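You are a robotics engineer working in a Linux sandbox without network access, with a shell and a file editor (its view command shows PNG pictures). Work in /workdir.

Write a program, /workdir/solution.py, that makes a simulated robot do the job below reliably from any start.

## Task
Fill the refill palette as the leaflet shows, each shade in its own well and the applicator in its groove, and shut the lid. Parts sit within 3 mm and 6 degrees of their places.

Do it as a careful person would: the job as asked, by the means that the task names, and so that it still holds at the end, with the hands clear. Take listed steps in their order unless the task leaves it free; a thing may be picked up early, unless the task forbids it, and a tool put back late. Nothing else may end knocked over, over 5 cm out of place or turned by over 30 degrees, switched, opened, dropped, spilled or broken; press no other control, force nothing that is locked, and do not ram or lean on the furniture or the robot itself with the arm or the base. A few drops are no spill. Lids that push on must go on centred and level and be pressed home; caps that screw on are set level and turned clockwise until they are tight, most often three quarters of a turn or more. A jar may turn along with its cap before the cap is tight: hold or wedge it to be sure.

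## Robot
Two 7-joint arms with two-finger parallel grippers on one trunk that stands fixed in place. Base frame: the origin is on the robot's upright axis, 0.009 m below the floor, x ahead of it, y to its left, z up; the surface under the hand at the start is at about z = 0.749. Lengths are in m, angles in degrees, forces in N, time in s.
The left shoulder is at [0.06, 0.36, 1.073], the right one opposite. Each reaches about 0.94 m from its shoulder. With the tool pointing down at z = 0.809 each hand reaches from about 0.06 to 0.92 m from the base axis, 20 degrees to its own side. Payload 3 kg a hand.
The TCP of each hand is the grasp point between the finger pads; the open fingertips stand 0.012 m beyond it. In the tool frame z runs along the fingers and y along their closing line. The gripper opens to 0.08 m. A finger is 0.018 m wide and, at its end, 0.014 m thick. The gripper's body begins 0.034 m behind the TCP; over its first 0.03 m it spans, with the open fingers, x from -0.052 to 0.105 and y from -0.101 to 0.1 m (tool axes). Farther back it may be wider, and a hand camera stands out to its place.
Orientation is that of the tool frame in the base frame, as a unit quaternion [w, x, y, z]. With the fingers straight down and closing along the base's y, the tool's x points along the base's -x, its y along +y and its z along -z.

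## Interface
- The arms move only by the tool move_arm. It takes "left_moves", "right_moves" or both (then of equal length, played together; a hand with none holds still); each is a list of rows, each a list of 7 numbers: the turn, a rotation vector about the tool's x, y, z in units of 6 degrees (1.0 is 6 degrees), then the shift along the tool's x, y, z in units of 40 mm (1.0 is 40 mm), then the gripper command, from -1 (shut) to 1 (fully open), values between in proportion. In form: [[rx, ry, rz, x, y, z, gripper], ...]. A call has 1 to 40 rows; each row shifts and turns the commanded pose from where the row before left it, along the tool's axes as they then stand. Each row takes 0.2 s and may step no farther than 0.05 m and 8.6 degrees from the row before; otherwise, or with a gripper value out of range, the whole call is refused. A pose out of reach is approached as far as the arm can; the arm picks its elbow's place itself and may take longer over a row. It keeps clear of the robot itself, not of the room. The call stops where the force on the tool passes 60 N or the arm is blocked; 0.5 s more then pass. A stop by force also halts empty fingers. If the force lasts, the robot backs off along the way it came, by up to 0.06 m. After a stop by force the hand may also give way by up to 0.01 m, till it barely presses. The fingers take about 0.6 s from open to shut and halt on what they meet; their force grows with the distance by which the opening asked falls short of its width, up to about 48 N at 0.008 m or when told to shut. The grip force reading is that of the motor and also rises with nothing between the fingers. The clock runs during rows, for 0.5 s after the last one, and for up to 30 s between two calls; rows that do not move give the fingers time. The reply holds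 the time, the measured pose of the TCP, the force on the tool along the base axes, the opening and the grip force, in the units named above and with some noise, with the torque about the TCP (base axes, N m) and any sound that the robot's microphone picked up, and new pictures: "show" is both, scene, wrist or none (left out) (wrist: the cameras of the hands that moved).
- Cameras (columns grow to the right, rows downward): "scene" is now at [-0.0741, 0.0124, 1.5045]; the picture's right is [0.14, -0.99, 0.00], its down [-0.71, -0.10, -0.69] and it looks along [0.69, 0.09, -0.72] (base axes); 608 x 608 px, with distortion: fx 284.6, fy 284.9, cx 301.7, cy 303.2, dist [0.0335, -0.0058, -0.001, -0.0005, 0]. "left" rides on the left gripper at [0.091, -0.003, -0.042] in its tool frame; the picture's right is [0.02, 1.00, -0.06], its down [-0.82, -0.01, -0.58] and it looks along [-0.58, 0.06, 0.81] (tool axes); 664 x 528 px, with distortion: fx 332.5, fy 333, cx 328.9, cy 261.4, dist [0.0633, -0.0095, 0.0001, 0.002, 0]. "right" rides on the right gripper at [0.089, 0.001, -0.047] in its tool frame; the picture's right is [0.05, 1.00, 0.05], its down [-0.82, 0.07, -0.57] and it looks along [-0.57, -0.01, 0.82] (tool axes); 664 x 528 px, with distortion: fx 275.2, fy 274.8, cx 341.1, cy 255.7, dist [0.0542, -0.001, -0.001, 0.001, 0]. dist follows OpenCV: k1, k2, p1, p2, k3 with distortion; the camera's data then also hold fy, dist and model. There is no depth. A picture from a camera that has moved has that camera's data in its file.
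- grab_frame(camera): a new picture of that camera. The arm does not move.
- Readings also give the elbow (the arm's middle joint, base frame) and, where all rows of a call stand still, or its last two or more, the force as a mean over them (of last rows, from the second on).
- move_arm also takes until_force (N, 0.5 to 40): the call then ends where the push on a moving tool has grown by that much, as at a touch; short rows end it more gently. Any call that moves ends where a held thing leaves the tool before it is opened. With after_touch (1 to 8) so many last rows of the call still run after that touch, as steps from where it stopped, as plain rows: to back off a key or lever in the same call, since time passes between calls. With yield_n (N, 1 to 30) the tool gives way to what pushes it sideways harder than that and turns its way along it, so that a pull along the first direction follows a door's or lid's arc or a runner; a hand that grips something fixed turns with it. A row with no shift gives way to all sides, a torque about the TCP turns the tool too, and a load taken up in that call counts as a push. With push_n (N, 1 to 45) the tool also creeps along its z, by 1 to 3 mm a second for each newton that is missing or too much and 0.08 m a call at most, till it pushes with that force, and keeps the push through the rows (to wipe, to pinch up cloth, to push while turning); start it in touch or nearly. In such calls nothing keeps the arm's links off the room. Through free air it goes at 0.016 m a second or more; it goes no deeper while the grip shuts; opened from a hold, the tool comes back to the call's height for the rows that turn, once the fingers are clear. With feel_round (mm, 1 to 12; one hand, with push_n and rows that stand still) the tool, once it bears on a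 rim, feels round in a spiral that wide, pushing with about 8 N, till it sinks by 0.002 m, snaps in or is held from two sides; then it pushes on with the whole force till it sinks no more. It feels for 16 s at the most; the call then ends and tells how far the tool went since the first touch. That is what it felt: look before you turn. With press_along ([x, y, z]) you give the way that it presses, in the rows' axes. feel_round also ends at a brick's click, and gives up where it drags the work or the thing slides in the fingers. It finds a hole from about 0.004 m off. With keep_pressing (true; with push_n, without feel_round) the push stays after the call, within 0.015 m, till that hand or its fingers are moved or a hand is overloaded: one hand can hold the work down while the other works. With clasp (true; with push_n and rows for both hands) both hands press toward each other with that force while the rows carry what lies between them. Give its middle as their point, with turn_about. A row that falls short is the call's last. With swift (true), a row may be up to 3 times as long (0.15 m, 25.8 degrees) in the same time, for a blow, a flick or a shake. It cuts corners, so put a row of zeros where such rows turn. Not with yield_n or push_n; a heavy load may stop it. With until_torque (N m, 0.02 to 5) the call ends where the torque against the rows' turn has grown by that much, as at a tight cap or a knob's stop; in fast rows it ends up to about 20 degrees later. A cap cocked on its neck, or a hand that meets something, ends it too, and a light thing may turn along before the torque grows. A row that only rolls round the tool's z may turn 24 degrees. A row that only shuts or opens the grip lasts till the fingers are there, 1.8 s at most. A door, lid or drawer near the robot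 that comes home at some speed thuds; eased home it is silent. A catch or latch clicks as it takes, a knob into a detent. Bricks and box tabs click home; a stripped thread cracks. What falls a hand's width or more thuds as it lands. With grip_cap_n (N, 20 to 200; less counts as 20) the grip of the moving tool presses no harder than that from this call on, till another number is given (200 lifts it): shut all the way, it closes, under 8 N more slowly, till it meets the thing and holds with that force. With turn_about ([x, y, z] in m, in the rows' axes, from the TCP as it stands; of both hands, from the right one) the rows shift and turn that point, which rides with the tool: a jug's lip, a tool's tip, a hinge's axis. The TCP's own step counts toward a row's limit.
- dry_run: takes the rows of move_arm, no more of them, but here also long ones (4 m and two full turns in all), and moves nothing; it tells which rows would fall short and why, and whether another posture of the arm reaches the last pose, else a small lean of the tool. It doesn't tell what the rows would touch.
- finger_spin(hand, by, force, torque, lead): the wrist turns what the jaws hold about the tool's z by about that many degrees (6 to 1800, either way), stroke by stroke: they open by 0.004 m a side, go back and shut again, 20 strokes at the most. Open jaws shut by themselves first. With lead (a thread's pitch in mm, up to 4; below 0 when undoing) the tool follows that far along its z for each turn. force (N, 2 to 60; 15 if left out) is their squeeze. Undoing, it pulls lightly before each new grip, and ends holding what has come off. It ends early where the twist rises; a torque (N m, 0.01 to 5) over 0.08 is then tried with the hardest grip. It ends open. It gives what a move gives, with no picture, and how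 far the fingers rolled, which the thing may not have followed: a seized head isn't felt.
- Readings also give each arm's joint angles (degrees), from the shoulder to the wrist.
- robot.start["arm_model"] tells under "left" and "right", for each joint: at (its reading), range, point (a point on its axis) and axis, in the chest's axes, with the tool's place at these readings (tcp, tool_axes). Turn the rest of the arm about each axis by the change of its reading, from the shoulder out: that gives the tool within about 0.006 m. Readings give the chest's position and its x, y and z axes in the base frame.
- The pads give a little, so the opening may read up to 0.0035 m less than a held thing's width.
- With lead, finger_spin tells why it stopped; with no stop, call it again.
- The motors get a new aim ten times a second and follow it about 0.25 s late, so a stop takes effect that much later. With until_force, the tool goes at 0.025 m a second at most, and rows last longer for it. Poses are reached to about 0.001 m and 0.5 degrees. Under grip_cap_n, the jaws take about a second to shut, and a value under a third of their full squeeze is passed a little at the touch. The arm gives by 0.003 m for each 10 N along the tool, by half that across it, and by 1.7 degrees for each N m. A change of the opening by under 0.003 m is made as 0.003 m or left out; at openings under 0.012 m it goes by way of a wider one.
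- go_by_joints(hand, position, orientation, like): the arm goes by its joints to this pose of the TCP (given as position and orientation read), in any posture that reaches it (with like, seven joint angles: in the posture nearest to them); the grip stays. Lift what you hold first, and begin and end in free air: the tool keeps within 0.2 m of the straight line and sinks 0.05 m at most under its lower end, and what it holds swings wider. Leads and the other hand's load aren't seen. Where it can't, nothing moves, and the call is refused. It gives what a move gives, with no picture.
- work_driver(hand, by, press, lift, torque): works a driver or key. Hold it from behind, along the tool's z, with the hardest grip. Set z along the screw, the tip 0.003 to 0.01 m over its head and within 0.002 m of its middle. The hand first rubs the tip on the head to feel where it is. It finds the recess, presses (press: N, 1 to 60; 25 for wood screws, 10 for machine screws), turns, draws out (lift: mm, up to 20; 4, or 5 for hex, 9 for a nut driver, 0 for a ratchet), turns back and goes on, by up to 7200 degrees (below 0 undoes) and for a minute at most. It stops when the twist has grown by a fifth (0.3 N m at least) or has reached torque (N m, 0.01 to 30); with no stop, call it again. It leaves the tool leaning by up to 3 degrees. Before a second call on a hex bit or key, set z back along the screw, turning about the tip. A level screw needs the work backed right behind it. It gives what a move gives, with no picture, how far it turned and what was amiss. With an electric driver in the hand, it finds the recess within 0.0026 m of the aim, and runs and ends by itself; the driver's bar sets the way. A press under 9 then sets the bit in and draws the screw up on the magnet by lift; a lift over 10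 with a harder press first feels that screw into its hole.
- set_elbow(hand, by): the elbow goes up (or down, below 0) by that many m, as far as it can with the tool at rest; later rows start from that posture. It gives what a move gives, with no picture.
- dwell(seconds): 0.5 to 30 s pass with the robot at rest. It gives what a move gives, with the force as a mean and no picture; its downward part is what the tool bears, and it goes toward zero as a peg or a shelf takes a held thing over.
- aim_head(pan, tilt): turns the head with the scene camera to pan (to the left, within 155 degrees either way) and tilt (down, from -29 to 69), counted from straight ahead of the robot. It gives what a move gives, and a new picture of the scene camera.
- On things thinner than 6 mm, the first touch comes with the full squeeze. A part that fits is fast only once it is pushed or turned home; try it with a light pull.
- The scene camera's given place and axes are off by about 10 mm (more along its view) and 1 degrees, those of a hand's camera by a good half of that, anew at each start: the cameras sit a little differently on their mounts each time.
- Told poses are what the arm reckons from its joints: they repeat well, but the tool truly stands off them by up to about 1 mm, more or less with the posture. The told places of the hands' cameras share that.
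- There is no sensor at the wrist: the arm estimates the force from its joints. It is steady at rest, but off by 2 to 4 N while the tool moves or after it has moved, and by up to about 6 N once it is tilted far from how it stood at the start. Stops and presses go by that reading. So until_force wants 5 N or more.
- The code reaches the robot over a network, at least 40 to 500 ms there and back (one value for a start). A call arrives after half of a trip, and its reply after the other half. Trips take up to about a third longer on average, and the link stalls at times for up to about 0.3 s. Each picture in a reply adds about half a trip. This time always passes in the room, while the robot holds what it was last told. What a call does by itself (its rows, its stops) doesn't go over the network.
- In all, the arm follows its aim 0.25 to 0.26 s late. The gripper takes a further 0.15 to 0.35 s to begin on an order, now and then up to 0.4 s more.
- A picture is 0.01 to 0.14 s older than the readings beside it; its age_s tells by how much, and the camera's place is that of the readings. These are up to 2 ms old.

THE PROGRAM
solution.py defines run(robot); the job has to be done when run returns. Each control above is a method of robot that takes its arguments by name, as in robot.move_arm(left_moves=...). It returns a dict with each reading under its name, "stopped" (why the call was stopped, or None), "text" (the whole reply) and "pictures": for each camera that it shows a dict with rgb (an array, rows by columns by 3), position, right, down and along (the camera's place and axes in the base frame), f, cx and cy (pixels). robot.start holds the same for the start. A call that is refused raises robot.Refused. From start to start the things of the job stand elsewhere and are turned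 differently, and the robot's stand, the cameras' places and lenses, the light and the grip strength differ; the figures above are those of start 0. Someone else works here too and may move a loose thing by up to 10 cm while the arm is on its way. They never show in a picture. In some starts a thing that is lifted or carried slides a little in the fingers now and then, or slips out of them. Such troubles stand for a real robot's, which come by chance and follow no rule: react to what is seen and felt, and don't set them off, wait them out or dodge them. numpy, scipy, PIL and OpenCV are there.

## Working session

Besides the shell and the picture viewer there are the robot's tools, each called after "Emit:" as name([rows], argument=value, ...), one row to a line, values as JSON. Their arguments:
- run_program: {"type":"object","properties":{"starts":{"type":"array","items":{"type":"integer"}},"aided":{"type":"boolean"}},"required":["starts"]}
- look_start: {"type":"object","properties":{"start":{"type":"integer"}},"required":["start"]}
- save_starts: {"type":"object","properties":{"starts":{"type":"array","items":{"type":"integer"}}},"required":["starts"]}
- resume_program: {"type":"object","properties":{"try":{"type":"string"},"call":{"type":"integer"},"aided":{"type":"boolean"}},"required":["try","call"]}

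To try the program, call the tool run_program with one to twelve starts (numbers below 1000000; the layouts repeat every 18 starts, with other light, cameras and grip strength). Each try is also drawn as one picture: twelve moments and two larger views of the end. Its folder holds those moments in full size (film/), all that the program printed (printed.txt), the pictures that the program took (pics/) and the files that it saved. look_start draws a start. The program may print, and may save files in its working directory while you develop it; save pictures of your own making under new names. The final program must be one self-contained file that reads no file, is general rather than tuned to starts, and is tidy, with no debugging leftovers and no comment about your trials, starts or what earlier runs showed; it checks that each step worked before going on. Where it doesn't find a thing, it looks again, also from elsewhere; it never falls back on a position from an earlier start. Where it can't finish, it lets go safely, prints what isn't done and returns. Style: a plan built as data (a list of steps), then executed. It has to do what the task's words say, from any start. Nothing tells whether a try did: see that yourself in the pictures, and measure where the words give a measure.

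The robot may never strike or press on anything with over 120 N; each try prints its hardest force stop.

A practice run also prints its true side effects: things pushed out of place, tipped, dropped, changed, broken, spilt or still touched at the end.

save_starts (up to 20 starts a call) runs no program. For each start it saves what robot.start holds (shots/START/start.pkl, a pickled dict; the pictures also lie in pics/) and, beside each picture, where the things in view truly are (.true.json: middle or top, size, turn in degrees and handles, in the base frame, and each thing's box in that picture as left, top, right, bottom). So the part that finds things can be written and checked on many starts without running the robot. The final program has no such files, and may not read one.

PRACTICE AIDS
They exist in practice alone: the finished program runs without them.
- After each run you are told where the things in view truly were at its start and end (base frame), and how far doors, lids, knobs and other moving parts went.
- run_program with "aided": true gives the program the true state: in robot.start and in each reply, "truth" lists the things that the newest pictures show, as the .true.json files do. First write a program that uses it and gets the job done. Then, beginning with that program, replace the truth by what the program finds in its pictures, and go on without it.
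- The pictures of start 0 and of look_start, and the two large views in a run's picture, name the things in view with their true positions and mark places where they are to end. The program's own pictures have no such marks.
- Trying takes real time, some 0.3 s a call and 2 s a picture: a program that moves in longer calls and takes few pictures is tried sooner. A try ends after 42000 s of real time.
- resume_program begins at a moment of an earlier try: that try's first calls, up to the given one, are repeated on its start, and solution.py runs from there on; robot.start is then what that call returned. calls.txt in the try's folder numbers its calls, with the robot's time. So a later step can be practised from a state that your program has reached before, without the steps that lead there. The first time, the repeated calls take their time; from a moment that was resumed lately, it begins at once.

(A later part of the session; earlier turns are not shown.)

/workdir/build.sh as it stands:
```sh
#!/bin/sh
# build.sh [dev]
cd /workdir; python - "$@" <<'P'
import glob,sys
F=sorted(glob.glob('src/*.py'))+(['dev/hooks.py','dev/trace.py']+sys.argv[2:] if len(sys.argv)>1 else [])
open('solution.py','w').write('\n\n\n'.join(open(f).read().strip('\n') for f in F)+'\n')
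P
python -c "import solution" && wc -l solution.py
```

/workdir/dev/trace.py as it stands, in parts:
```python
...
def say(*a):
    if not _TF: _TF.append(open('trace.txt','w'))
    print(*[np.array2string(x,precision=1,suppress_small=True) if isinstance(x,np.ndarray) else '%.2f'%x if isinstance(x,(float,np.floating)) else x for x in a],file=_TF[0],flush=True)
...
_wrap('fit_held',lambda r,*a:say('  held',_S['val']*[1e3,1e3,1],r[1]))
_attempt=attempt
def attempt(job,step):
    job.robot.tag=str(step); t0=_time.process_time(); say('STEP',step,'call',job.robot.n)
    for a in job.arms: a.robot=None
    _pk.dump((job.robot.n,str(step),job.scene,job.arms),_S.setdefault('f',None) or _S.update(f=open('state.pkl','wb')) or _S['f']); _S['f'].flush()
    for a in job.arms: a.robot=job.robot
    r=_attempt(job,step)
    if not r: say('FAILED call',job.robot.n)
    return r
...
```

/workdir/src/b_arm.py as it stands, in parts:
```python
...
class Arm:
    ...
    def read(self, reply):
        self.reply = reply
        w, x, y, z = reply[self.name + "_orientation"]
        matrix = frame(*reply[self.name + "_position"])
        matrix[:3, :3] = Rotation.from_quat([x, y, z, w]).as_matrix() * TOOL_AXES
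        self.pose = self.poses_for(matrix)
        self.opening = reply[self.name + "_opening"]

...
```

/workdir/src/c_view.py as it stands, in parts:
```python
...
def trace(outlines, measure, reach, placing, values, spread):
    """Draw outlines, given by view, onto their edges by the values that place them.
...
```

```bash
cd /workdir && cat src/g_job.py
```

```text
# ---------------------------------------------------------------- the steps

LID_WIDE, LID_AJAR = 137, 10
SEAT_HOVER = 18 * MM


class Job:
    """The robot, what it knows so far, and the steps that it can take."""

    def __init__(self, robot):
        self.robot = robot
        self.arms = [Arm(robot, "left"), Arm(robot, "right")]
        self.scene = None
        self.leaflet = None
        self.height_felt = self.checked = self.latched = False
        self.attempt = 0

    # -- looking

    def nearest_arm(self, point):
        return min(self.arms, key=lambda arm: np.linalg.norm(point[:3] - arm.shoulder))

    def park(self, but=None):
        for arm in self.arms:
            if arm is not but and np.linalg.norm(arm.pose[:3] - arm.rest[:3]) > 0.02:
                if self.scene:
                    travel(self.scene, arm, arm.rest)
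                else:
                    arm.move([raised(arm.pose, max(arm.rest[2] - arm.pose[2], 0)), arm.rest])

    def look_at(self, arm, points, wishes, gap=14 * MM):
        """Views of points, one for each wish: the hand's yaw and the camera's place from them in its axes."""
        self.park(but=arm)
        if not arm.load:
            arm.aperture = FULL_OPENING
        views = []
        for yaw, *place in wishes:
            yaw += wrapped(50 * self.attempt, 150)
            eye = carried(frame(*points.mean(0), yaw=yaw), [place])[0]
            travel(self.scene, arm, viewpoint(self.scene, arm, points, eye, yaw, views, gap))
            views.append(arm.look())
        return views

    def look_at_palette(self, arm, wishes=((-25, -0.11, 0, 0.19), (30, -0.11, 0, 0.19)), gap=14 * MM):
        bearing = arm.bearing(self.scene.palette)
        points = carried(frames(self.scene.palette), rim_points(BASE_HALF, 40 * MM)[0])
        return self.look_at(arm, points, [(bearing + turn * arm.side, *place) for turn, *place in wishes], gap)

    def see_palette(self, arm):
        """Look at the palette and note where it and its lid stand; gives the views."""
        views = self.look_at_palette(arm)
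        if not track_palette(self.scene, views):
            raise Setback("the palette is not to be seen")
        self.scene.lid = lid_angle(self.scene, views)
        if self.scene.lid is None:
            raise Setback("the lid is not to be seen")
        return views

    def see_part(self, arm, part, yaw):
        """Look closely at a part and note its exact pose."""
        scene, place = self.scene, part.pose[:3]
        points = carried(frames(part.pose), rim_points(scene.half(part), 20 * MM)[0])
        back = 0.035 + 0.7 * part.shape.half[0]
        views = self.look_at(arm, points, [(yaw, -back, side * 0.04, 0.08 + back) for side in (1, -1)])
        part.lose(place)
        sightings = search_parts(scene, views, (place[:2] - 15 * MM, place[:2] + 15 * MM))
        sighting = min(sightings, key=lambda option: option.doubt(part), default=None)
        if not sighting or sighting.doubt(part) > 1:
            raise Setback("it is no longer where it was")
        pose, share = measure_part(scene, views, part.shape, sighting.pose)
        if share < 0.55:
            raise Setback("its outline is not clear")
        part.pose = pose
        return views

    # -- getting to know the table

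    def find_things(self):
        """From high up, find the palette and the leaflet roughly."""
        self.park()
        views = []
        for arm in self.arms:
            shift = carried(frame(yaw=100 * self.attempt), [[0.07 * bool(self.attempt), 0, 0]])[0]
            arm.move([np.append([0.55, 0.14 * arm.side, 1.10] + shift, [0, 0, 0])])
            views.append(arm.look())
            arm.move([arm.rest])
        views.append(View(self.robot.aim_head(pan=0, tilt=42)["pictures"]["scene"]))
        scene = next(filter(None, map(find_palette, views)), None)
        if not scene:
            raise Setback("the palette is not to be seen")
        guess = search_leaflet(scene, views)
        if all(trace_leaflet(scene, view, guess) is None for view in views):
            raise Setback("the leaflet is not to be seen")
        for kind, shape in ("eyeshadow", ROUND), ("oblong refill", OBLONG):
            scene.parts += [Part(f"{kind} {number}", shape, seat) for number, seat in enumerate(shape.seats, 1)]
        scene.parts.append(Part("applicator", STICK, STICK.seats[0]))
        scene.leaflet = leaflet_frame(scene, guess)
        self.scene = scene

    def calibrate_hand(self, arm):
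        """Look at the palette from all round, to learn its exact place and how the camera sits."""
        scene, sightings = self.scene, []
        high = [(0, -0.13, 0, 0.25), (-65, -0.11, 0.04, 0.25), (60, -0.11, 0, 0.25)]
        low = [(0, -0.12, 0, 0.13), (-130, -0.09, 0, 0.18)]
        for wishes, gap in (high, 30 * MM), (low, 25 * MM):
            views = self.look_at_palette(arm, wishes, gap)
            sightings += filter(None, [sight_palette(scene, view)[0] for view in views])
            if len(sightings) < 3 or calibrate(scene, arm, sightings) < 0.7:
                raise Setback("the pictures of the palette don't agree")
            if scene.lid is None:
                scene.lid = lid_angle(scene, views)
        if scene.lid is None:
            raise Setback("the lid is not to be seen")
        if not self.height_felt:
            self.stand_over(arm, [-9 * MM, -21 * MM, 30 * MM], 20 * MM)
            scene.palette[2] = self.feel_down(arm, 55 * MM)
            arm.back_off(40 * MM)
            calibrate(scene, arm, sightings)
            self.height_felt = True
        arm.white = known_median([palette_white(scene, edges.view) for edges in sightings])

    def stand_over(self, arm, spot, opening):
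        """Bring the fingertips to a spot in the palette's frame, side by side along its front."""
        scene = self.scene
        tips = frames(scene.palette) @ frame(*np.multiply(spot, scene.scale))
        poses = arm.poses_for(np.array([tips @ frame(lean_x=lean, yaw=yaw) @ frame(z=FINGERTIP)
                                        for lean, yaw in product((0, -12, 12), (90, -90))]))
        pose, _ = first_free(replace(scene, lid=scene.lid * (scene.lid > 45)), arm, poses, tilt_of(poses) / 3,
                             opening, 4 * MM)
        if pose is None:
            raise Setback(f"the {arm.name} hand can't get to the palette")
        self.park(but=arm)
        arm.aperture = opening
        travel(scene, arm, pose)
        arm.grip(opening)

    @staticmethod
    def feel_down(arm, depth):
        """Go down up to a touch; gives the height of the fingertips there."""
        if not arm.move([raised(arm.pose, -depth)], FEELING, feel=LIGHT_TOUCH):
            raise Setback("the fingers met nothing")
        return carried(frames(arm.pose), arm.fingers(arm.opening))[:, 2].min()

    def read_leaflet(self):
        """Note each seat's colour from the leaflet's drawing of the filled palette."""
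        scene = self.scene
        yaw = poses_of(scene.leaflet)[5] + 90
        sheet = carried(scene.leaflet, rim_points(LEAFLET_HALF * 0.8, 0.1)[0])
        drawing = carried(scene.leaflet, DRAWING_CENTRE + rim_points(BASE_HALF * DRAWING_SCALE, 0.04)[0])
        arm = self.nearest_arm(drawing.mean(0))
        views = self.look_at(arm, sheet, [(yaw, -0.3, 0, 0.26)], 30 * MM)
        values = trace_leaflet(scene, views[0], search_leaflet(scene, views))
        if values is None:
            raise Setback("the leaflet is not to be seen")
        scene.leaflet, scene.leaflet_scale = leaflet_frame(scene, values), values[4]
        views = self.look_at(arm, drawing, [(yaw + turn, -0.11, 0, 0.2) for turn in (-10, 25, 60)], 20 * MM)
        traced = [(view, trace_leaflet(scene, view, values)) for view in views]
        readings = [drawn_colours(scene, view, fit) for view, fit in traced if fit is not None]
        if len(readings) < 2:
            raise Setback("the drawing is not to be seen")
        colours = real_colour(known_median(np.concatenate(readings, 1), 1))
        gaps = colour_gap(colours[:-1, None], colours[:-1]) + np.eye(len(colours) - 1)
        if not gaps.min() > 0.15:
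            raise Setback("the shades in the drawing can't be told apart")
        for part, colour in zip(scene.parts, colours):
            part.colour = colour

    def find_parts(self):
        """Look for the parts whose place isn't known: near where they were, or else all over the table."""
        scene = self.scene
        places = [part.last_place for part in scene.parts if part.pose is None]
        if self.attempt == 0 and all(place is not None for place in places):
            spots, reach, height = [place[:2] for place in places], 0.11, 0.22
            area = np.min(spots, 0) - 0.16, np.max(spots, 0) + 0.16
        else:
            sides = (0.25, -0.25) if self.attempt == 0 else (0.42, 0.21, 0, -0.21, -0.42)
            spots = [(x, scene.palette[1] + side) for side in sides for x in (0.58, 0.78)]
            reach, height, area = 0.12, 0.27, WORK_AREA
        views = []
        for spot in spots:
            points = rim_points((reach, reach), reach)[0] + [*spot, scene.palette[2]]
            arm = self.nearest_arm(points.mean(0))
            views += self.look_at(arm, points, [(arm.bearing(spot) + turn, -0.14, 0, height) for turn in (-20, 20)])
        identify(scene, search_parts(scene, views, area))
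        missing = [part.name for part in scene.parts if part.pose is None]
        if missing:
            raise Setback("not found: " + ", ".join(missing))

    # -- moving parts

    def take(self, part, planner):
        """Pick a part up in the way that the planner finds; gives that way."""
        scene = self.scene
        transfer = planner(scene, self.arms, part)
        if transfer:
            self.see_part(transfer.arm, part, transfer.pick[5])
            transfer = planner(scene, [transfer.arm], part) or planner(scene, self.arms, part)
        if not transfer:
            raise Setback("there is no room to take it")
        arm, pick = transfer.arm, transfer.pick
        self.park(but=arm)
        arm.grip(transfer.opening)
        travel(scene, arm, raised(pick, HOVER))
        arm.settle(raised(pick, HOVER))
        lying = part.pose
        if shift_seen(scene, [arm.look()], part, frames(lying)) > 3.5 * MM:
            part.lose(lying)
            raise Setback("it is no longer where it was")
        part.lose(lying)
        part.failed_grips.append(pick[5])
        if arm.move([pick], 2 * FEELING, feel=LIGHT_TOUCH) and arm.pose[2] > pick[2] + 2 * MM:
            raise Setback("the fingers met something on their way down")
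        arm.settle(pick)
        arm.grip(0)
        if not arm.holds(transfer.width):
            raise Setback("the fingers did not close on it")
        part.failed_grips.pop()
        arm.load, arm.load_frame, arm.picked_at = part, transfer.held, pick
        arm.move([raised(pick, 14 * MM)], SLOW)
        if tilt_of(lying) == 0 and not scene.over_base(lying[:3], 20 * MM):
            scene.free_spots.append(raised(lying[:3], -scene.half(part)[2]))
        return transfer

    def see_load(self, arm):
        """Note how the part sits between the fingers; gives the view."""
        view, hand = arm.look(), frames(arm.pose)
        arm.load_frame, share = fit_held(self.scene, view, arm.load.shape, hand, arm.load_frame)
        if arm.opening < 4 * MM or share < 0.35:
            raise Setback("it has slipped in the fingers")
        return view

    def set_down(self, arm, pose):
        """Lower the load to a pose or up to a touch, let go and rise."""
        part = arm.load
        arm.move([pose], FEELING, feel=LIGHT_TOUCH)
        arm.grip(arm.opening + MM + RELEASE_PLAY)
        arm.load = None
        part.lose(arm.pose)
        arm.move([raised(arm.pose, HOVER)], SLOW)

    def seat(self, part):
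        """Put a part into its seat and see that it lies there."""
        scene = self.scene
        transfer = self.take(part, transfer_to_seat)
        arm, place = transfer.arm, transfer.place
        turn = poses_of(np.linalg.inv(scene.seat_frame(part)) @ frames(place) @ transfer.held)[5]
        for _ in range(3):
            travel(scene, arm, raised(place, SEAT_HOVER))
            if not track_palette(scene, [self.see_load(arm)]):
                self.see_palette(arm)
            hand = scene.seat_frame(part) @ frame(yaw=turn) @ np.linalg.inv(arm.load_frame)
            place = release_poses(scene, arm, hand, scene.palette[2])
            if np.linalg.norm(raised(place, SEAT_HOVER)[:3] - arm.pose[:3]) < 8 * MM:
                break
        else:
            raise Setback("the palette does not stay in its place")
        arm.settle(raised(place, WELL_DEPTH + 3 * MM))
        self.set_down(arm, place)
        view = arm.look()
        part.pose = poses_of(scene.seat_frame(part))
        part.seated = track_palette(scene, [view]) and shift_seen(scene, [view], part, scene.seat_frame(part)) < 1.6 * MM
        if not part.seated:
            self.confirm_seated(arm, part)

    def confirm_seated(self, arm, part):
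        part.seated, part.pose = False, poses_of(self.scene.seat_frame(part))
        track_palette(self.scene, self.see_part(arm, part, arm.bearing(part.pose)))
        off = poses_of(np.linalg.inv(self.scene.seat_frame(part)) @ frames(part.pose))
        if np.linalg.norm(off[:3]) > 2.5 * MM or tilt_of(off) > 5 or part.face_down:
            raise Setback(f"{part} does not lie flat in its seat")
        part.seated = True

    def set_aside(self, part):
        """Lay a part down where it is easy to get at."""
        transfer = self.take(part, transfer_aside)
        travel(self.scene, transfer.arm, raised(transfer.place, SEAT_HOVER))
        self.set_down(transfer.arm, transfer.place)
        part.pose = poses_of(frames(transfer.place) @ transfer.held)

    def check_filling(self):
        """See that every seat holds its own part."""
        arm = self.nearest_arm(self.scene.palette)
        views = self.see_palette(arm)
        for part in self.scene.parts:
            if shift_seen(self.scene, views, part, self.scene.seat_frame(part)) > 2 * MM:
                self.confirm_seated(arm, part)
        self.checked = True

    # -- the lid

    def swing_lid(self, goal):
        """Turn the lid to an angle by its tab, gripping anew where the wrist runs out."""
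        scene = self.scene
        width = 2 * TAB_HALF_WIDTH * scene.scale
        self.see_palette(self.nearest_arm(scene.palette))
        while abs(scene.lid - goal) > 4 and max(scene.lid, goal) > LID_AJAR:
            swing = best_swing(scene, self.arms, goal)
            if not swing:
                raise Setback("there is no room to take the lid's tab")
            arm = swing.arm
            self.park(but=arm)
            arm.grip(width + TAB_PLAY)
            travel(scene, arm, swing.entry)
            arm.settle(swing.entry)
            arm.settle(swing.arc[0])
            arm.grip(0)
            if not arm.holds(width):
                raise Setback("the fingers did not close on the tab")
            arm.move(swing.arc, SLOW)
            scene.lid = swing.angle
            arm.grip(width + TAB_PLAY)
            arm.move([swing.leave], SLOW)
            self.see_palette(arm)
            if abs(scene.lid - swing.angle) > 10:
                raise Setback("the lid did not follow the hand")

    def press_lid(self):
        """Press on the lid's front edge, ever harder, till it clicks, and feel that it stays down."""
        scene = self.scene
        arm = self.nearest_arm(scene.palette)
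        self.stand_over(arm, [0, HINGE - LID_LENGTH + 3 * MM, 56 * MM], 0)
        self.feel_down(arm, 50 * MM)
        for force in 12, 22, 32, 40, 45, 45:
            arm.send([arm.row()] * 8, push_n=force)
            if "click" in arm.reply["text"]:
                break
        arm.back_off(20 * MM)
        height = self.feel_down(arm, 30 * MM) - scene.palette[2]
        arm.back_off(40 * MM)
        if height > LID_HEIGHT * scene.scale + 2 * MM:
            raise Setback("the lid springs back")
        scene.lid, self.latched = 0, True

    def let_go(self):
        """After a setback: put back what is held, and bring the hands clear."""
        for arm in self.arms:
            if arm.load and arm.opening > 4 * MM:
                arm.send([arm.row()] * 4)
            if arm.load and arm.opening > 4 * MM:
                travel(self.scene, arm, raised(arm.picked_at, SEAT_HOVER))
                self.set_down(arm, arm.picked_at)
            if arm.load:
                arm.load.lose(arm.pose)
                arm.load = None
            if self.scene and arm.pose[2] < self.scene.table + 0.2:
                if arm.aperture == 0 and arm.opening > 4 * MM:
                    arm.grip(min(arm.opening + 8 * MM, FULL_OPENING))
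                if gap_to(self.scene.lid_solids(self.scene.lid), arm.hull(arm.pose, arm.opening)) < 10 * MM or arm.pose[2] < self.scene.table + 50 * MM:
                    arm.back_off(HOVER)


# ---------------------------------------------------------------- the plan

MOST_ATTEMPTS = 6


@dataclass(frozen=True)
class Step:
    """One of the job's steps with its arguments."""
    action: object
    arguments: tuple = ()

    def __str__(self):
        return " ".join([self.action.__name__.replace("_", " "), *map(str, self.arguments)])


def next_move(scene, arms, parts, moved):
    """The next thing to do with one of the parts, as (lid angle, action, part, transfer); None without any."""
    angles = [scene.lid] + [angle for angle in (LID_WIDE, 105, 90, 70) if abs(angle - scene.lid) > 6]
    for action, planner in (Job.seat, transfer_to_seat), (Job.set_aside, transfer_aside):
        for angle, part in product(angles, parts):
            if action is Job.seat or part not in moved:
                transfer = planner(replace(scene, lid=angle), arms, part)
                if transfer:
                    return angle, action, part, transfer
    return None


def plan_filling(scene, arms):
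    """Steps that seat the parts in the leaflet's order, worked out on a copy of the scene."""
    draft = replace(scene, parts=[replace(part) for part in scene.parts], free_spots=list(scene.free_spots))
    steps, moved = [], []
    for shape in ROUND, OBLONG, STICK:
        while waiting := [part for part in draft.parts if part.shape is shape and not part.seated]:
            waiting.sort(key=lambda part: (not draft.over_base(part.pose[:3]), -part.pose[1]))
            move = next_move(draft, arms, waiting, moved)
            if not move:
                return steps + [Step(Job.seat, (scene.parts[draft.parts.index(waiting[0])],))]
            angle, action, part, transfer = move
            if angle != draft.lid:
                steps.append(Step(Job.swing_lid, (angle,)))
            steps.append(Step(action, (scene.parts[draft.parts.index(part)],)))
            moved.append(part)
            draft.lid, part.seated = angle, action is Job.seat
            part.pose = poses_of(frames(transfer.place) @ transfer.held)
    return steps + [Step(Job.check_filling), Step(Job.swing_lid, (LID_AJAR,)), Step(Job.press_lid)]


def make_plan(job):
    """The steps that are left, as far as they can be planned from what is known."""
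    scene = job.scene
    if not scene or scene.parts[0].colour is None:
        steps = [] if scene else [Step(Job.find_things)]
        steps += [Step(Job.calibrate_hand, (arm,)) for arm in job.arms if arm.white is None]
        return steps + [Step(Job.read_leaflet), Step(Job.find_parts)]
    if any(part.pose is None for part in scene.parts):
        return [Step(Job.find_parts)]
    if not job.checked:
        return plan_filling(scene, job.arms)
    return [] if job.latched else [Step(Job.swing_lid, (LID_AJAR,)), Step(Job.press_lid)]


def attempt(job, step):
    """Take a step; tells whether it worked."""
    try:
        step.action(job, *step.arguments)
    except (Setback, job.robot.Refused) as setback:
        print(f"{step}: {setback}")
        return False
    return True


def run(robot):
    job = Job(robot)
    failures = Counter()
    while max(failures.values(), default=0) < MOST_ATTEMPTS and (plan := make_plan(job)):
        for step in plan:
            job.attempt = failures[step]
            if not attempt(job, step):
                failures[step] += 1
                any(attempt(job, Step(Job.let_go)) for _ in range(3))
                break
            if step.action is Job.find_parts:
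                del failures[step]
    attempt(job, Step(Job.park))
    if job.latched:
        print("The palette is filled and its lid is shut.")
    else:
        unseated = [part.name for part in job.scene.parts if not part.seated] if job.scene else ["all parts"]
        print("Not done: the lid is not shut" + (f"; not seated: {', '.join(unseated)}." if unseated else "."))
```

```bash
cd /workdir && cat src/c_view.py src/d_palette.py src/e_leaflet.py
```

```text
# ---------------------------------------------------------------- pictures

WHITENESS = np.float32([0, 0.3, 0.7])
COLOUR_AXES = np.array([[0.2, 0.2, 0.2], [1, -1, 0], [0.5, 0.5, -1]]).T


def colour_gap(first, second):
    """How far colours are apart; hue counts for more than brightness."""
    return np.linalg.norm((first - second) @ COLOUR_AXES, axis=-1)


def blurred(image, sigma):
    """A Gaussian blur that leaves unknown pixels out."""
    known = np.isfinite(image)
    total = cv2.GaussianBlur(np.where(known, image, 0).astype(np.float32), (0, 0), sigma)
    weight = cv2.GaussianBlur(known.astype(np.float32), (0, 0), sigma)
    return np.where(known, total / np.maximum(weight, 1e-6), np.float32(np.nan))


def sampled(image, pixels):
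    """An image's values at these pixels; NaN outside of it."""
    flat = np.nan_to_num(pixels.reshape(-1, 2), nan=-9).astype(np.float32)
    rows = np.pad(flat, ((0, 1024 - len(flat) % 1024), (0, 0))).reshape(-1, 1024, 2)
    values = cv2.remap(image, rows, None, cv2.INTER_LINEAR, borderValue=(np.nan,) * 4)
    return values.reshape(-1, *image.shape[2:])[:len(flat)].reshape(*pixels.shape[:-1], *image.shape[2:])


def known_median(values, axis=0):
    """The median of the values that are not NaN; NaN without any."""
    return np.ma.filled(np.ma.median(np.ma.masked_invalid(values), axis), np.nan)


def plane_grid(low, high, height, step):
    """Points on a level plane; x runs along the columns and y along the rows."""
    x, y = np.meshgrid(np.arange(low[0], high[0], step), np.arange(low[1], high[1], step))
    return np.stack([x, y, np.full_like(x, height)], -1)


def camera_frame(picture):
    axes = np.array([picture["right"], picture["down"], picture["along"]]).T
    matrix = frame(*picture["position"])
    matrix[:3, :3] = Rotation.from_matrix(axes).as_matrix()
    return matrix


class View:
    """A picture with its camera. Colours are logarithms, and NaN where the fingers are."""

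    def __init__(self, picture, arm=None):
        self.arm = arm
        self.focal = np.array([picture["f"], picture.get("fy", picture["f"])])
        self.centre = np.array([picture["cx"], picture["cy"]])
        self.distortion = picture.get("dist", np.zeros(5))
        self.told = camera_frame(picture)
        self.colour = np.log(cv2.GaussianBlur(np.float32(picture["rgb"]), (0, 0), 0.7) + 10)
        if arm:
            hidden = np.zeros(self.colour.shape[:2], np.uint8)
            for piece in arm.finger_pieces(arm.opening):
                corners = self.project(carried(frames(arm.pose), piece), limit=50)
                cv2.fillConvexPoly(hidden, cv2.convexHull(corners.astype(np.int32)), 1)
            self.colour[cv2.dilate(hidden, np.ones((7, 7), np.uint8)) > 0] = np.nan
        self.light = self.colour @ WHITENESS

    @property
    def camera(self):
        return self.told @ frames(self.arm.mount) if self.arm else self.told

    def project(self, points, camera=None, limit=4):
        """The pixels of points; NaN for those far out of view."""
        local = within(self.camera if camera is None else camera, points)
        depth = np.maximum(local[..., 2], 1e-6)
        x, y = local[..., 0] / depth, local[..., 1] / depth
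        k1, k2, p1, p2, k3 = self.distortion
        square = x * x + y * y
        r2 = np.where(square < limit, np.minimum(square, 4), np.nan)
        gain = 1 + r2 * (k1 + r2 * (k2 + r2 * k3)) + 2 * (p1 * y + p2 * x)
        return np.stack([x * gain + p2 * r2, y * gain + p1 * r2], -1) * self.focal + self.centre

    def colours(self, points):
        return sampled(self.colour, self.project(points))

    def find_edges(self, matrix, outline, reach, measure):
        """Near an outline in the given frame, the pixels where a measure of the colour across it peaks."""
        points, outward = outline
        pixel_size = np.linalg.norm(matrix[:3, 3] - self.camera[:3, 3]) / self.focal[0]
        reach = np.ceil(np.clip(reach / pixel_size, 2, 12))
        pixels, beside, ahead = [self.project(carried(matrix, points + step * MM))
                                 for step in (0, outward, np.cross(outward, [0, 0, 1]))]
        along = unit(ahead - pixels)
        normals = along[:, ::-1] * [1, -1]
        normals *= np.sign(((beside - pixels) * normals).sum(-1, keepdims=True))
        steps = np.arange(-reach - 2, reach + 2.1, 0.25)
        line = pixels[:, None] + steps[:, None] * normals[:, None]
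        profiles = np.mean([sampled(self.colour, line + side * along[:, None]) for side in (-1, 0, 1)], 0)
        steps, seen = steps[8:-8], np.isfinite(profiles).all((1, 2))
        strength = np.nan_to_num(measure(profiles)) * np.exp(-0.5 * (steps / reach) ** 2)
        offsets = steps[strength.argmax(1)]
        found = seen & (strength.max(1) > 0.025) & (np.abs(offsets) < reach)
        pixels += offsets[:, None] * normals
        return Edges(self, points[found], pixels[found], normals[found] * min(1, 2 * pixel_size / MM), seen.sum())


# Measures of colour profiles that run outward in quarter pixels; each is 2 px shorter at both ends.

def drop_in_light(profiles):
    light = profiles @ WHITENESS
    return light[:, 4:-12] - light[:, 12:-4]


def dark_line(profiles):
    light = profiles @ WHITENESS
    return np.minimum(light[:, :-16], light[:, 16:]) - light[:, 8:-8]


def first_change(profiles):
    change = np.tanh(colour_gap(profiles, profiles[:, :4].mean(1, keepdims=True)) / 0.8)
    return (change[:, 12:-4] - change[:, 4:-12]) / 2


@dataclass
class Edges:
    """Points of an outline with the pixels where they were found, out of so many in view."""
    view: View
    points: np.ndarray
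    pixels: np.ndarray
    normals: np.ndarray
    in_view: int

    def misses(self, matrix, camera=None):
        """By how much the outline in this frame misses its edges: in pixels, or close up in half mm."""
        pixels = self.view.project(carried(matrix, self.points), camera)
        return np.nan_to_num(((pixels - self.pixels) * self.normals).sum(-1), nan=50)


def sized(matrix, scale):
    return matrix @ np.diag([scale, scale, scale, 1])


def adjusted(misses, start, spread):
    """The values near the start, by about the spread, that make the misses least."""
    def residuals(change):
        pixels = misses(start + change * spread)
        return np.concatenate([np.sign(pixels) * np.sqrt(np.log1p(pixels ** 2)), change])
    return start + least_squares(residuals, np.zeros(len(start)), max_nfev=40).x * spread


def trace(outlines, measure, reach, placing, values, spread):
    """Draw outlines, given by view, onto their edges by the values that place them.

    Gives the values, the share of the outlines in view that fits, and the edges.
    """
    def misses(trial):
        matrix = placing(trial)
        return np.concatenate([edges.misses(matrix) for edges in found])

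    for narrowing in 1, 0.7, 0.45, 0.45:
        found = [view.find_edges(placing(values), outline, reach * narrowing, measure)
                 for view, outline in outlines.items()]
        values = adjusted(misses, values, np.array(spread))
    in_view = max(sum(edges.in_view for edges in found), *[len(points) / 3 for points, _ in outlines.values()])
    return values, (np.abs(misses(values)) < 1.5).sum() / in_view, found
# ---------------------------------------------------------------- finding the palette

TABLE_HEIGHT = 0.745
WORK_AREA = np.array([0.36, -0.66]), np.array([1.04, 0.66])
WELL_MARGIN = 1.3 * MM


def rim_points(half, spacing, circle=False):
    """Points round a rectangle or circle at height 0, with their outward directions."""
    if circle:
        angles = np.linspace(0, 2 * np.pi, int(2 * np.pi * half[0] / spacing), endpoint=False)
        outward = np.column_stack([np.cos(angles), np.sin(angles), 0 * angles])
        return outward * half[0], outward
    points, outward = [], []
    for axis, sign in product((0, 1), (-1, 1)):
        count = max(2, int(2 * half[1 - axis] / spacing))
        for share in (np.arange(count) + 0.5) / count * 2 - 1:
            outward.append(sign * np.eye(3)[axis])
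            points.append(outward[-1] * half[axis] + share * half[1 - axis] * np.eye(3)[1 - axis])
    return np.array(points), np.array(outward)


def palette_outline(filled=()):
    """The edges of the palette's white top: its border and the rims of its empty wells."""
    pieces = [rim_points(BASE_HALF, 3 * MM)]
    for shape in ROUND, OBLONG, STICK:
        points, outward = rim_points(np.add(shape.half, WELL_MARGIN), 4 * MM, shape is ROUND)
        for seat in set(shape.seats) - set(filled):
            well = frame(*seat[:2], -0.5 * MM, yaw=seat[2])
            pieces.append((carried(well, points), -outward @ well[:3, :3].T))
    return tuple(np.vstack(column) for column in zip(*pieces))


def search_palette(view, outline, area, height, yaws, scales):
    """The pose and scale at which the outline best matches the view, seen from above."""
    step = 2 * MM
    reach = int(np.linalg.norm(BASE_HALF) * max(scales) / step) + 1
    grid = plane_grid(area[0] - reach * step, area[1] + reach * step, height, step)
    light = blurred(sampled(view.light, view.project(grid)), 0.8)
    slope = np.nan_to_num(np.stack(np.gradient(light)[::-1], -1))
    field = cv2.GaussianBlur(slope / (np.linalg.norm(slope, axis=-1, keepdims=True) + 0.03), (0, 0), 0.8)
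    options = []
    for yaw, scale in product(yaws, scales):
        turn = frame(yaw=yaw)
        cells = np.rint(carried(turn, outline[0] * scale)[:, :2] / step).astype(int) + reach
        template = np.zeros((2 * reach + 1, 2 * reach + 1, 2), np.float32)
        template[cells[:, 1], cells[:, 0]] = -carried(turn, outline[1])[:, :2]
        _, score, _, (column, row) = cv2.minMaxLoc(cv2.matchTemplate(field, template, cv2.TM_CCORR))
        options.append((score, np.array([*grid[row + reach, column + reach], 0, 0, yaw]), scale))
    return max(options, key=lambda option: option[0])[1:]


def trace_palette(view, outline, pose, scale):
    """The palette's edges in a view, from a rough pose; None if they aren't there."""
    _, share, (edges,) = trace({view: outline}, drop_in_light, 6 * MM, lambda trial: sized(frames(trial), scale),
                               pose, [0.01, 0.01, 0.01, 2, 2, 4])
    return edges if share > 0.55 else None


def find_palette(view):
    """A first scene from a view of the table; None if it doesn't show the palette."""
    outline = palette_outline()
    height = TABLE_HEIGHT + 2 * BASE_HALF[2]
    pose, scale = search_palette(view, outline, WORK_AREA, height, range(0, 360, 4), (0.92, 0.97, 1.02, 1.08))
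    return Scene(pose, scale) if trace_palette(view, outline, pose, scale) else None


def sight_palette(scene, view):
    """The palette's edges in a view and its rough pose, sought ever farther from where it was."""
    outline = palette_outline([part.seat for part in scene.parts if part.seated])
    for reach, turn in (0.02, 4), (0.14, 40):
        area = scene.palette[:2] - reach, scene.palette[:2] + reach
        pose, scale = search_palette(view, outline, area, scene.palette[2],
                                     scene.palette[5] + np.arange(-turn, turn + 1, 2),
                                     scene.scale * np.array([0.92, 0.96, 1, 1.04, 1.08]))
        edges = trace_palette(view, outline, pose, scale)
        if edges:
            return edges, pose
    return None, None


def calibrate(scene, arm, sightings):
    """Fit the palette's place, yaw and scale and a camera's mount to its sightings; gives the share that fits."""
    def misses(values):
        matrix = sized(frame(*values[:2], scene.palette[2], yaw=values[2]), values[3])
        return np.concatenate([edges.misses(matrix, edges.view.told @ frames(values[4:])) for edges in sightings])

    start = np.array([*scene.palette[[0, 1, 5]], scene.scale, *np.zeros(6)])
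    spread = np.array([0.03, 0.03, 5, 0.1, 6 * MM, 6 * MM, 9 * MM, 0.7, 0.7, 0.7])
    values = adjusted(misses, adjusted(lambda trial: misses(trial) / 10, start, spread), spread)
    scene.palette[[0, 1, 5]], scene.scale, arm.mount = values[:3], values[3], values[4:]
    return (np.abs(misses(values)) < 1.5).mean()


def track_palette(scene, views):
    """Bring the palette's pose up to date; tells whether the views show it."""
    outline = palette_outline([part.seat for part in scene.parts if part.seated])

    def fits(guess):
        pose, share, _ = trace(dict.fromkeys(views, outline), drop_in_light, 3 * MM,
                               lambda trial: sized(frames(trial), scene.scale), guess, [5 * MM, 5 * MM, 0, 0, 0, 3])
        if share > 0.55:
            scene.palette = pose
        return share > 0.55

    if fits(scene.palette):
        return True
    return any(guess is not None and fits(guess) for _, guess in (sight_palette(scene, view) for view in views))


def lid_angle(scene, views):
    """The angle at which the lid's pink frame stands out most in the views; None if it hardly does."""
    points, outward = rim_points((BASE_HALF[0] - MM, LID_LENGTH / 2 - MM), 4 * MM)
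    keep = outward[:, 1] < 0.5
    points = (points[keep] + [0, -LID_LENGTH / 2, 2 * MM]) * scene.scale
    ahead = points + np.cross(outward[keep], [0, 0, MM])
    angles = np.arange(0, 150, 0.5)
    lids = np.array([scene.lid_frame(angle) for angle in angles])
    ridges = []
    for view in views:
        pink = blurred(view.colour @ np.float32([1.2, -2, 0.8]), 1)
        pixels = view.project(carried(lids, points))
        distance = np.linalg.norm(carried(lids, points) - view.camera[:3, 3], axis=-1, keepdims=True)
        across = unit(view.project(carried(lids, ahead)) - pixels)[..., ::-1] * [1, -1]
        across *= 2 + 5 * MM * view.focal[0] / distance
        beside = np.maximum(sampled(pink, pixels + across), sampled(pink, pixels - across))
        ridges.append(np.nan_to_num(np.clip(sampled(pink, pixels) - beside, -0.1, 0.3)).mean(1))
    scores = np.mean(ridges, 0)
    return angles[scores.argmax()] if scores.max() > 0.02 else None


def palette_white(scene, view):
    """The colour of the palette's top in a view."""
    points = rim_points(BASE_HALF - 5 * MM, 4 * MM)[0]
    return known_median(view.colours(carried(sized(frames(scene.palette), scene.scale), points)), 0)
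# ---------------------------------------------------------------- the leaflet

# On the sheet, in mm from its middle: the lines between the panels, the places with much
# ink as (left, right, bottom, top), and the drawing of the filled palette from above.
LEAFLET_COLUMNS, LEAFLET_ROWS = (-203, -68, 68, 203), (-145, -13, 119)
LEAFLET_INK = [(-200, 20, 125, 144), (72, 200, -30, -15), (73, 198, -128, -45), (-62, 58, -118, -50),
               (-198, -80, -118, -50), (-170, -105, -5, 38), (-35, 30, -5, 38), (100, 165, -5, 38)]
DRAWING_CENTRE, DRAWING_SCALE = np.array([135.8, -86.3, 0]) * MM, 0.615
LEAFLET_LEAN = 60


def leaflet_frame(scene, values):
    """The sheet's frame from the place of its lower edge, its yaw, its lean and its scale."""
    x, y, yaw, lean, scale = values
    return frame(x, y, scene.table + 3 * MM, yaw=yaw) @ frame(lean_x=lean) @ frame(y=LEAFLET_HALF[1] * scale)


def search_leaflet(scene, views):
    """The place and yaw of the leaflet at which its pattern of ink best matches the views."""
    step = 6 * MM
    margin = LEAFLET_HALF + 4 * step
    x, y, _ = np.moveaxis(plane_grid(-margin, (margin[0], LEAFLET_HALF[1]), 0, step), -1, 0)
    paper = (np.abs(x) < LEAFLET_HALF[0]) & (np.abs(y) < LEAFLET_HALF[1])
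    for left, right, bottom, top in np.array(LEAFLET_INK) * MM:
        paper &= (x < left) | (x > right) | (y < bottom) | (y > top)
    strip = plane_grid((-0.75, -margin[1]), (0.75, LEAFLET_HALF[1]), 0, step)
    images = [np.clip(blurred(view.light, 1.5) - blurred(view.light, 25), -0.3, 0.3) for view in views]
    options = []
    for yaw, distance in product(range(-135, -44, 5), np.arange(0.05, 0.5, 0.008)):
        foot = frame(*scene.palette[:2], yaw=yaw) @ frame(y=distance)
        points = carried(leaflet_frame(scene, [*foot[:2, 3], yaw, LEAFLET_LEAN, 1]), strip)
        seen = sum(np.nan_to_num(sampled(image, view.project(points))) for view, image in zip(views, images))
        _, score, _, (column, _) = cv2.minMaxLoc(cv2.matchTemplate(seen, np.float32(paper), cv2.TM_CCOEFF))
        middle = foot @ frame(x=strip[0, column, 0] + margin[0])
        options.append((score, [*middle[:2, 3], yaw, LEAFLET_LEAN, 1]))
    return np.array(max(options)[1])


def trace_leaflet(scene, view, values):
    """The leaflet's values as its lines in a view give them; None if they aren't there."""
    columns, rows = np.array(LEAFLET_COLUMNS) * MM, np.array(LEAFLET_ROWS) * MM
    marks = [(x, y, 0, 1, 0, 0) for x in columns for y in np.arange(rows[0], rows[-1], 4 * MM)]
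    marks += [(x, y, 0, 0, 1, 0) for y in rows for x in np.arange(columns[0], columns[-1], 4 * MM)]
    values, share, _ = trace({view: np.hsplit(np.array(marks), 2)}, dark_line, 9 * MM,
                             lambda trial: sized(leaflet_frame(scene, trial), trial[4]),
                             values, [0.01, 0.01, 3, 1, 0.01])
    return values if share > 0.5 else None


def drawn_colours(scene, view, values):
    """The colours against the paper at some spots of each part as drawn."""
    drawing = sized(leaflet_frame(scene, values), values[4]) @ sized(frame(*DRAWING_CENTRE), DRAWING_SCALE)
    paper = known_median(view.colours(carried(drawing, plane_grid((-0.09, 0.076), (0.09, 0.084), 0, 3 * MM))), (0, 1))
    spots = plane_grid((-6 * MM, -3 * MM), (7 * MM, 4 * MM), 0, 3 * MM).reshape(-1, 3)
    points = carried(np.array([drawing @ frame(*part.seat[:2], yaw=part.seat[2]) for part in scene.parts]), spots)
    return view.colours(points) - paper
```

```bash
cd /workdir && cat src/f_parts.py; cat dev/lib.py
```

```text
# ---------------------------------------------------------------- finding the parts

HANDLE_HALF_LENGTH = 34 * MM
TIP_DISTANCE = 41 * MM
BOARD = 6 * MM
RIM = 1.0 * MM


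def real_colour(drawn):
    """A part's colour against the palette, from its paler colour against the leaflet's paper."""
    return 1.6 * drawn + 0.33


def face_outline(scene, shape):
    """The outline of a pan's shade, or of the top of the applicator's handle, in the part's frame."""
    half = np.minimum(shape.half, HANDLE_HALF_LENGTH) * scene.scale
    points, outward = rim_points(half - RIM, 2 * MM, shape is ROUND)
    return points + [0, 0, half[2] - 0.3 * MM], outward


def outline_in(view, scene, shape, matrix):
    """What shows of a part as an edge: a pan's rim, or the contour of the black handle."""
    points, outward = face_outline(scene, shape)
    if shape is STICK:
        facing = ((within(matrix, view.camera[:3, 3]) - points) * outward).sum(1) > 0
        points[facing & (outward[:, 0] == 0), 2] *= -1
    return points, outward


def face_colours(scene, views, shape, matrix):
    """The colour on top of a would-be part, and by how much it stands out; a handle needs white tips for that."""
    points, outward = face_outline(scene, shape)
    inside = carried(matrix, np.vstack([points * [0.3, 0.3, 1], points * [0.6, 0.6, 1]]))
    colour = known_median(np.vstack([view.colours(inside) - view.arm.white for view in views]))
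    around = carried(matrix, points + outward * 6 * MM)
    gaps = np.array([colour_gap(view.colours(around), known_median(view.colours(inside))) for view in views])
    gaps = np.fmax.reduce(gaps)
    contrast = np.percentile(np.append(gaps[np.isfinite(gaps)], 0), 30)
    if shape is STICK:
        tips = carried(matrix, np.array([[-1, 0, 0], [1, 0, 0]]) * TIP_DISTANCE * scene.scale)
        tips = known_median(np.array([view.colours(tips) - view.arm.white for view in views]))
        contrast *= not (tips @ WHITENESS < colour @ WHITENESS / 2).any()
    return colour, contrast


def fit_part(scene, views, shape, matrix, spread):
    """A part's frame, drawn onto its edges by moves along and about its own axes, and the share that fits."""
    spread = np.multiply(spread, [1, 1, 1, shape is not STICK, 1, shape is not ROUND])
    outlines = {view: outline_in(view, scene, shape, matrix) for view in views}
    change, share, _ = trace(outlines, first_change, 3.5 * MM, lambda trial: matrix @ frames(trial), np.zeros(6), spread)
    return matrix @ frames(change), share


def measure_part(scene, views, shape, pose):
    """A lying part's exact pose from close views, and the share of its outline that fits."""
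    free, share = fit_part(scene, views, shape, frames(pose), [4 * MM, 4 * MM, 3 * MM, 8, 8, 6])
    pose = poses_of(free)
    if tilt_of(pose) > (4.5 if shape is STICK else 9):
        return pose, share
    bottom = pose[2] - shape.half[2] * scene.scale - scene.table
    level = frame(*raised(pose[:3], max(round(bottom / BOARD), 0) * BOARD - bottom), yaw=pose[5])
    level, level_share = fit_part(scene, views, shape, level, [4 * MM, 4 * MM, 0.1 * MM, 0, 0, 6])
    return (poses_of(level) if level_share > share - 0.25 else pose), share


@dataclass
class Sighting:
    """Something with the outline of a part: how well that matches, its colour, and how it stands out."""
    shape: Shape
    pose: np.ndarray
    match: float
    colour: np.ndarray
    contrast: float

    def doubt(self, part):
        """Below 1 where this can be the part."""
        if self.shape is not part.shape or np.isnan(self.colour).any():
            return 9
        return np.linalg.norm([colour_gap(self.colour, part.colour) / 0.55, max(0.75 - self.match, 0) / 0.55,
                               max(0.15 - self.contrast, 0) / 0.1])


def edge_field(scene, views, grid):
    """The direction of colour edges on a level grid, as a doubled angle, where the views agree on it."""
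    total, weights = np.zeros((*grid.shape[:2], 2), np.float32), np.full(grid.shape[:2], 1e-3, np.float32)
    for view in views:
        dy, dx = np.gradient(blurred(view.colours(grid), 0.6), axis=(0, 1))
        xx, yy, xy = (dx * dx).sum(-1), (dy * dy).sum(-1), (dx * dy).sum(-1)
        away = view.camera[:3, 3] - grid
        weight = np.isfinite(xx + yy) * np.minimum(away[..., 2] / np.linalg.norm(away, axis=-1) ** 3, 15)
        total += np.nan_to_num(np.stack([xx - yy, 2 * xy], -1) * (weight / (xx + yy + 0.003))[..., None])
        weights += weight
    return cv2.GaussianBlur(total / weights[..., None], (0, 0), 0.7)


def search_parts(scene, views, area):
    """Sightings of whatever has the outline of a part in an area."""
    step, reach = 1.5 * MM, 27
    grids = [plane_grid(area[0] - reach * step, area[1] + reach * step, scene.palette[2] + layers * BOARD, step)
             for layers in (0, 1, 2)]
    fields = [edge_field(scene, views, grid) for grid in grids]
    grids = np.array(grids)[:, reach:-reach, reach:-reach]
    on_sheet = within(scene.leaflet, grids)
    possible = (on_sheet[..., 2] > 0) | (np.abs(on_sheet[..., 0]) > LEAFLET_HALF[0] * scene.leaflet_scale)
    possible[0] &= ~scene.over_base(grids[0], 3 * MM)
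    sightings = []
    for shape, yaw_step in (ROUND, 180), (OBLONG, 10), (STICK, 4):
        points, outward = face_outline(scene, shape)
        best, layer, yaws = np.zeros((3, *possible[0].shape))
        for yaw in range(0, 180, yaw_step):
            cells = np.rint(carried(frame(yaw=yaw), points)[:, :2] / step).astype(int) + reach
            doubled = 2 * (np.arctan2(outward[:, 1], outward[:, 0]) + np.radians(yaw))
            template = np.zeros((2 * reach + 1, 2 * reach + 1, 2), np.float32)
            np.add.at(template, (cells[:, 1], cells[:, 0]), np.column_stack([np.cos(doubled), np.sin(doubled)]))
            for index, field in enumerate(fields):
                scores = cv2.matchTemplate(field, template, cv2.TM_CCORR) * possible[index] / len(points)
                better = scores > best
                best[better], layer[better], yaws[better] = scores[better], index, yaw
        peaks = np.argwhere((best == cv2.dilate(best, np.ones((13, 13)))) & (best > 0.2))
        for row, column in sorted(peaks, key=lambda peak: -best[tuple(peak)])[:30]:
            top = grids[int(layer[row, column]), row, column]
            pose = raised([*top, 0, 0, yaws[row, column]], -ROUND.half[2] * scene.scale)
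            nearest = sorted([view for view in views if np.isfinite(view.colours(top[None])).all()] or views,
                             key=lambda view: np.linalg.norm(view.camera[:3, 3] - top))[:4]
            sightings.append(Sighting(shape, pose, best[row, column], *face_colours(scene, nearest, shape, frames(pose))))
    return sightings


def identify(scene, sightings):
    """Give the parts whose pose is not known the sightings that suit them best."""
    lost = [part for part in scene.parts if part.pose is None]
    known = [part for part in scene.parts if part.pose is not None]
    fresh = [sighting for sighting in sightings
             if not any(scene.part_solid(part).distance(sighting.pose[:3]) < 0
                        and colour_gap(sighting.colour, part.colour) < 0.4 for part in known)]
    doubts = np.ones((len(lost), len(fresh) + len(lost)))
    for (row, part), (column, sighting) in product(enumerate(lost), enumerate(fresh)):
        doubts[row, column] = sighting.doubt(part)
    for row, column in zip(*linear_sum_assignment(doubts)):
        if doubts[row, column] < 1:
            lost[row].pose = fresh[column].pose


def shift_seen(scene, views, part, matrix):
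    """How far a part lies from where it should, by its farthest point; infinite if it isn't there."""
    found, share = fit_part(scene, views, part.shape, matrix, [3 * MM, 3 * MM, 0.1 * MM, 0, 0, 4])
    colour, _ = face_colours(scene, views, part.shape, found)
    points = face_outline(scene, part.shape)[0]
    if share > 0.45 and colour_gap(colour, part.colour) < 0.55:
        return np.linalg.norm(carried(found, points) - carried(matrix, points), axis=1).max()
    return np.inf


def fit_held(scene, view, shape, hand, held):
    """A held part's frame in the hand's, which can only slide and turn between the pads, and the share that fits."""
    def placing(change):
        return frame(*held[:3, 3]) @ frame(change[0], 0, change[1], lean_y=change[2]) @ frame(*-held[:3, 3]) @ held

    change, share, _ = trace({view: outline_in(view, scene, shape, hand @ held)}, first_change, 4 * MM,
                             lambda trial: hand @ placing(trial), np.zeros(3), [2 * MM, 0.2 * MM, 0.5])
    return placing(change), share
import sys,glob,pickle,os
exec(''.join(open(f).read()+'\n' for f in sorted(glob.glob('/workdir/src/*.py'))+['/workdir/dev/hooks.py']),globals())
def load(d):
    out=[]
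    with open(d+'/log.pkl','rb') as f:
        while True:
            try: out.append(pickle.load(f))
            except Exception: break
    return out
class Fake:
    Refused=RuntimeError
    def __init__(s,start): s.start=start
def merged(log):
    truth={}
    for _,_,r,_ in log:
        new={}
        for x in r.get('truth',[]): new.setdefault('rect' if x['name'].endswith(' refill') and x['name']!='eyeshadow refill' else x['name'],[]).append(x)
        for key,v in new.items():
            if len(v)>len(truth.get(key,[])): truth[key]=v
    return sum(truth.values(),[])
if os.path.exists('/workdir/dev/a.png'): os.remove('/workdir/dev/a.png')
def views_of(d):
    """arms, list of (tag, View, truth) ; views are made with the mounts in data/cal.pkl if cal"""
    L=load(d); A={n:Arm(Fake(L[0][2]),n) for n in('left','right')}; return L,A
def make_views(L,A,pred=lambda t:True):
    out=[]
    for name,k,r,tag in L:
        if 'left_position' in r:
            for a in A.values(): a.read(r)
        if name=='grab_frame' and pred(tag):
            v=View(r['pictures'][k['camera']],A.get(k['camera'])); v.rgb=r['pictures'][k['camera']]['rgb']; v.tag=tag; v.truth=r.get('truth'); v.hand=A[k['camera']].pose if k['camera'] in A else None; out.append(v)
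    return out
def draw(v,pts,col=(0,255,255),im=None):
    im=v.rgb[...,::-1].copy() if im is None else im
    for q in v.project(pts).reshape(-1,2):
        if np.isfinite(q).all(): cv2.circle(im,tuple(int(round(x)) for x in q),0,col,-1)
    return im
def sheet(ims,cols,name='/workdir/dev/a.png'):
    ims=list(ims)
    while len(ims)%cols: ims.append(ims[0]*0)
    cv2.imwrite(name,np.vstack([np.hstack(ims[i:i+cols]) for i in range(0,len(ims),cols)]))
def pmap(f,xs):
    import multiprocessing as mp
    cv2.setNumThreads(1)
    with mp.get_context('fork').Pool(2) as p: return p.map(f,xs,1)
def setup(i,pred=lambda t:True):
    L,A=views_of(f'data/c{i}'); ts=true_scene(merged(L)); p,s,m=pickle.load(open('/workdir/data/cal.pkl','rb'))[i]
    for n in A: A[n].mount=m[n]
    ts.palette,ts.scale=p,s
    return ts,A,make_views(L,A,pred)
import warnings; warnings.simplefilter('ignore')
def setup2(i):
    ts,A,V=setup(i); R=pickle.load(open('/workdir/data/col.pkl','rb'))[i]
    for p,d in zip(ts.parts,R[0]): p.colour=real_colour(d)
    for a in A.values(): a.white=np.median([palette_white(ts,v) for v in V if v.tag=='calib' and v.arm is a],0)
    return ts,A,V
```

```bash
cd /workdir && python - <<'P'
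s=open('dev/trace.py').read()
a=s.index("    for a in job.arms: a.robot=None"); b=s.index("    r=_attempt(job,step)")
s=s[:a]+"""    if 'f' not in _S: _S['f']=open('state.pkl','wb')
    _pk.dump(dump_state(job,step),_S['f']); _S['f'].flush()
"""+s[b:]
s=s.replace("_attempt=attempt\n","""def dump_state(job,step):
    sc=job.scene
    return dict(n=job.robot.n,step=str(step),job={k:v for k,v in vars(job).items() if k not in('robot','arms','scene')},
      scene=sc and {k:v for k,v in vars(sc).items() if k!='parts'},parts=sc and [{k:v for k,v in vars(p).items() if k!='shape'} for p in sc.parts],
      arms=[{k:getattr(a,k) for k in('mount','white','aperture','camera','body')} for a in job.arms])
_attempt=attempt
""")
s=s.replace("say('STEP',step,'call',job.robot.n)","say('STEP',step,'call',job.robot.n,'cpu',int(t0))")
open('dev/trace.py','w').write(s)
P
./build.sh dev
```

```text
1702 solution.py
```

Emit:
run_program(starts=[6], aided=true)

```text
start 6: the program ran to its end; ended at 632 s after 389 calls; force stops 0; side effects: none; picture: runs/014_start6/film.png
truly, at the start (base frame, m): refill palette middle [0.646, 0.025, 0.741], turned -92.0 degrees; eyeshadow refill middle [0.601, 0.274, 0.746], turned -102.0 degrees; eyeshadow refill middle [0.728, 0.206, 0.746], turned -42.0 degrees; eyeshadow refill middle [0.604, -0.195, 0.746], turned 95.0 degrees; eyeshadow refill middle [0.679, -0.194, 0.746], turned 152.0 degrees; eyeshadow refill middle [0.634, -0.129, 0.746], turned -177.0 degrees; eyeshadow refill middle [0.633, -0.233, 0.746], turned 134.0 degrees; eyeshadow refill middle [0.777, 0.222, 0.746], turned 10.0 degrees; eyeshadow refill middle [0.701, 0.328, 0.741], turned 94.0 degrees; bronzer refill middle [0.68, 0.185, 0.746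], turned -60.0 degrees; blush refill middle [0.716, -0.129, 0.746], turned 132.0 degrees; highlighter refill middle [0.763, 0.281, 0.746], turned -117.0 degrees; applicator middle [0.744, -0.282, 0.746], turned 149.0 degrees; shade board middle [0.692, 0.234, 0.738], turned -88.0 degrees; shade board middle [0.695, -0.197, 0.738], turned -103.0 degrees; refill palette lid middle [0.77, 0.021, 0.782], turned to 140.0 degrees (shut 0.0, open 140.0)
truly, at the end (base frame, m): refill palette middle [0.643, 0.024, 0.741], turned -90.0 degrees; eyeshadow refill middle [0.682, 0.092, 0.746], turned -102.0 degrees; eyeshadow refill middle [0.682, 0.052, 0.746], turned -51.0 degrees; eyeshadow refill middle [0.682, 0.012, 0.746], turned 124.0 degrees; eyeshadow refill middle [0.682, -0.027, 0.746], turned 152.0 degrees; eyeshadow refill middle [0.643, 0.092, 0.746], turned -177.0 degrees; eyeshadow refill middle [0.642, 0.052, 0.746], turned 135.0 degrees; eyeshadow refill middle [0.642, 0.013, 0.746], turned 10.0 degrees; eyeshadow refill middle [0.642, -0.027, 0.746], turned 94.0 degrees; bronzer refill middle [0.603, 0.086, 0.746], turned -90.0 degrees; blush refill middle [0.603, 0.032, 0.746], turned 90.0 degrees; highlighter refill middle [0.603, -0.02, 0.746], turned -90.0 degrees; applicator middle [0.643, -0.055, 0.746], turned 90.0 degrees
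truly, parts that move: refill palette lid turns from 0 (shut) to 140 (open) degrees: 140 at the start, -0 to 140 on the way, -0 at the end
The palette is filled and its lid is shut.
```

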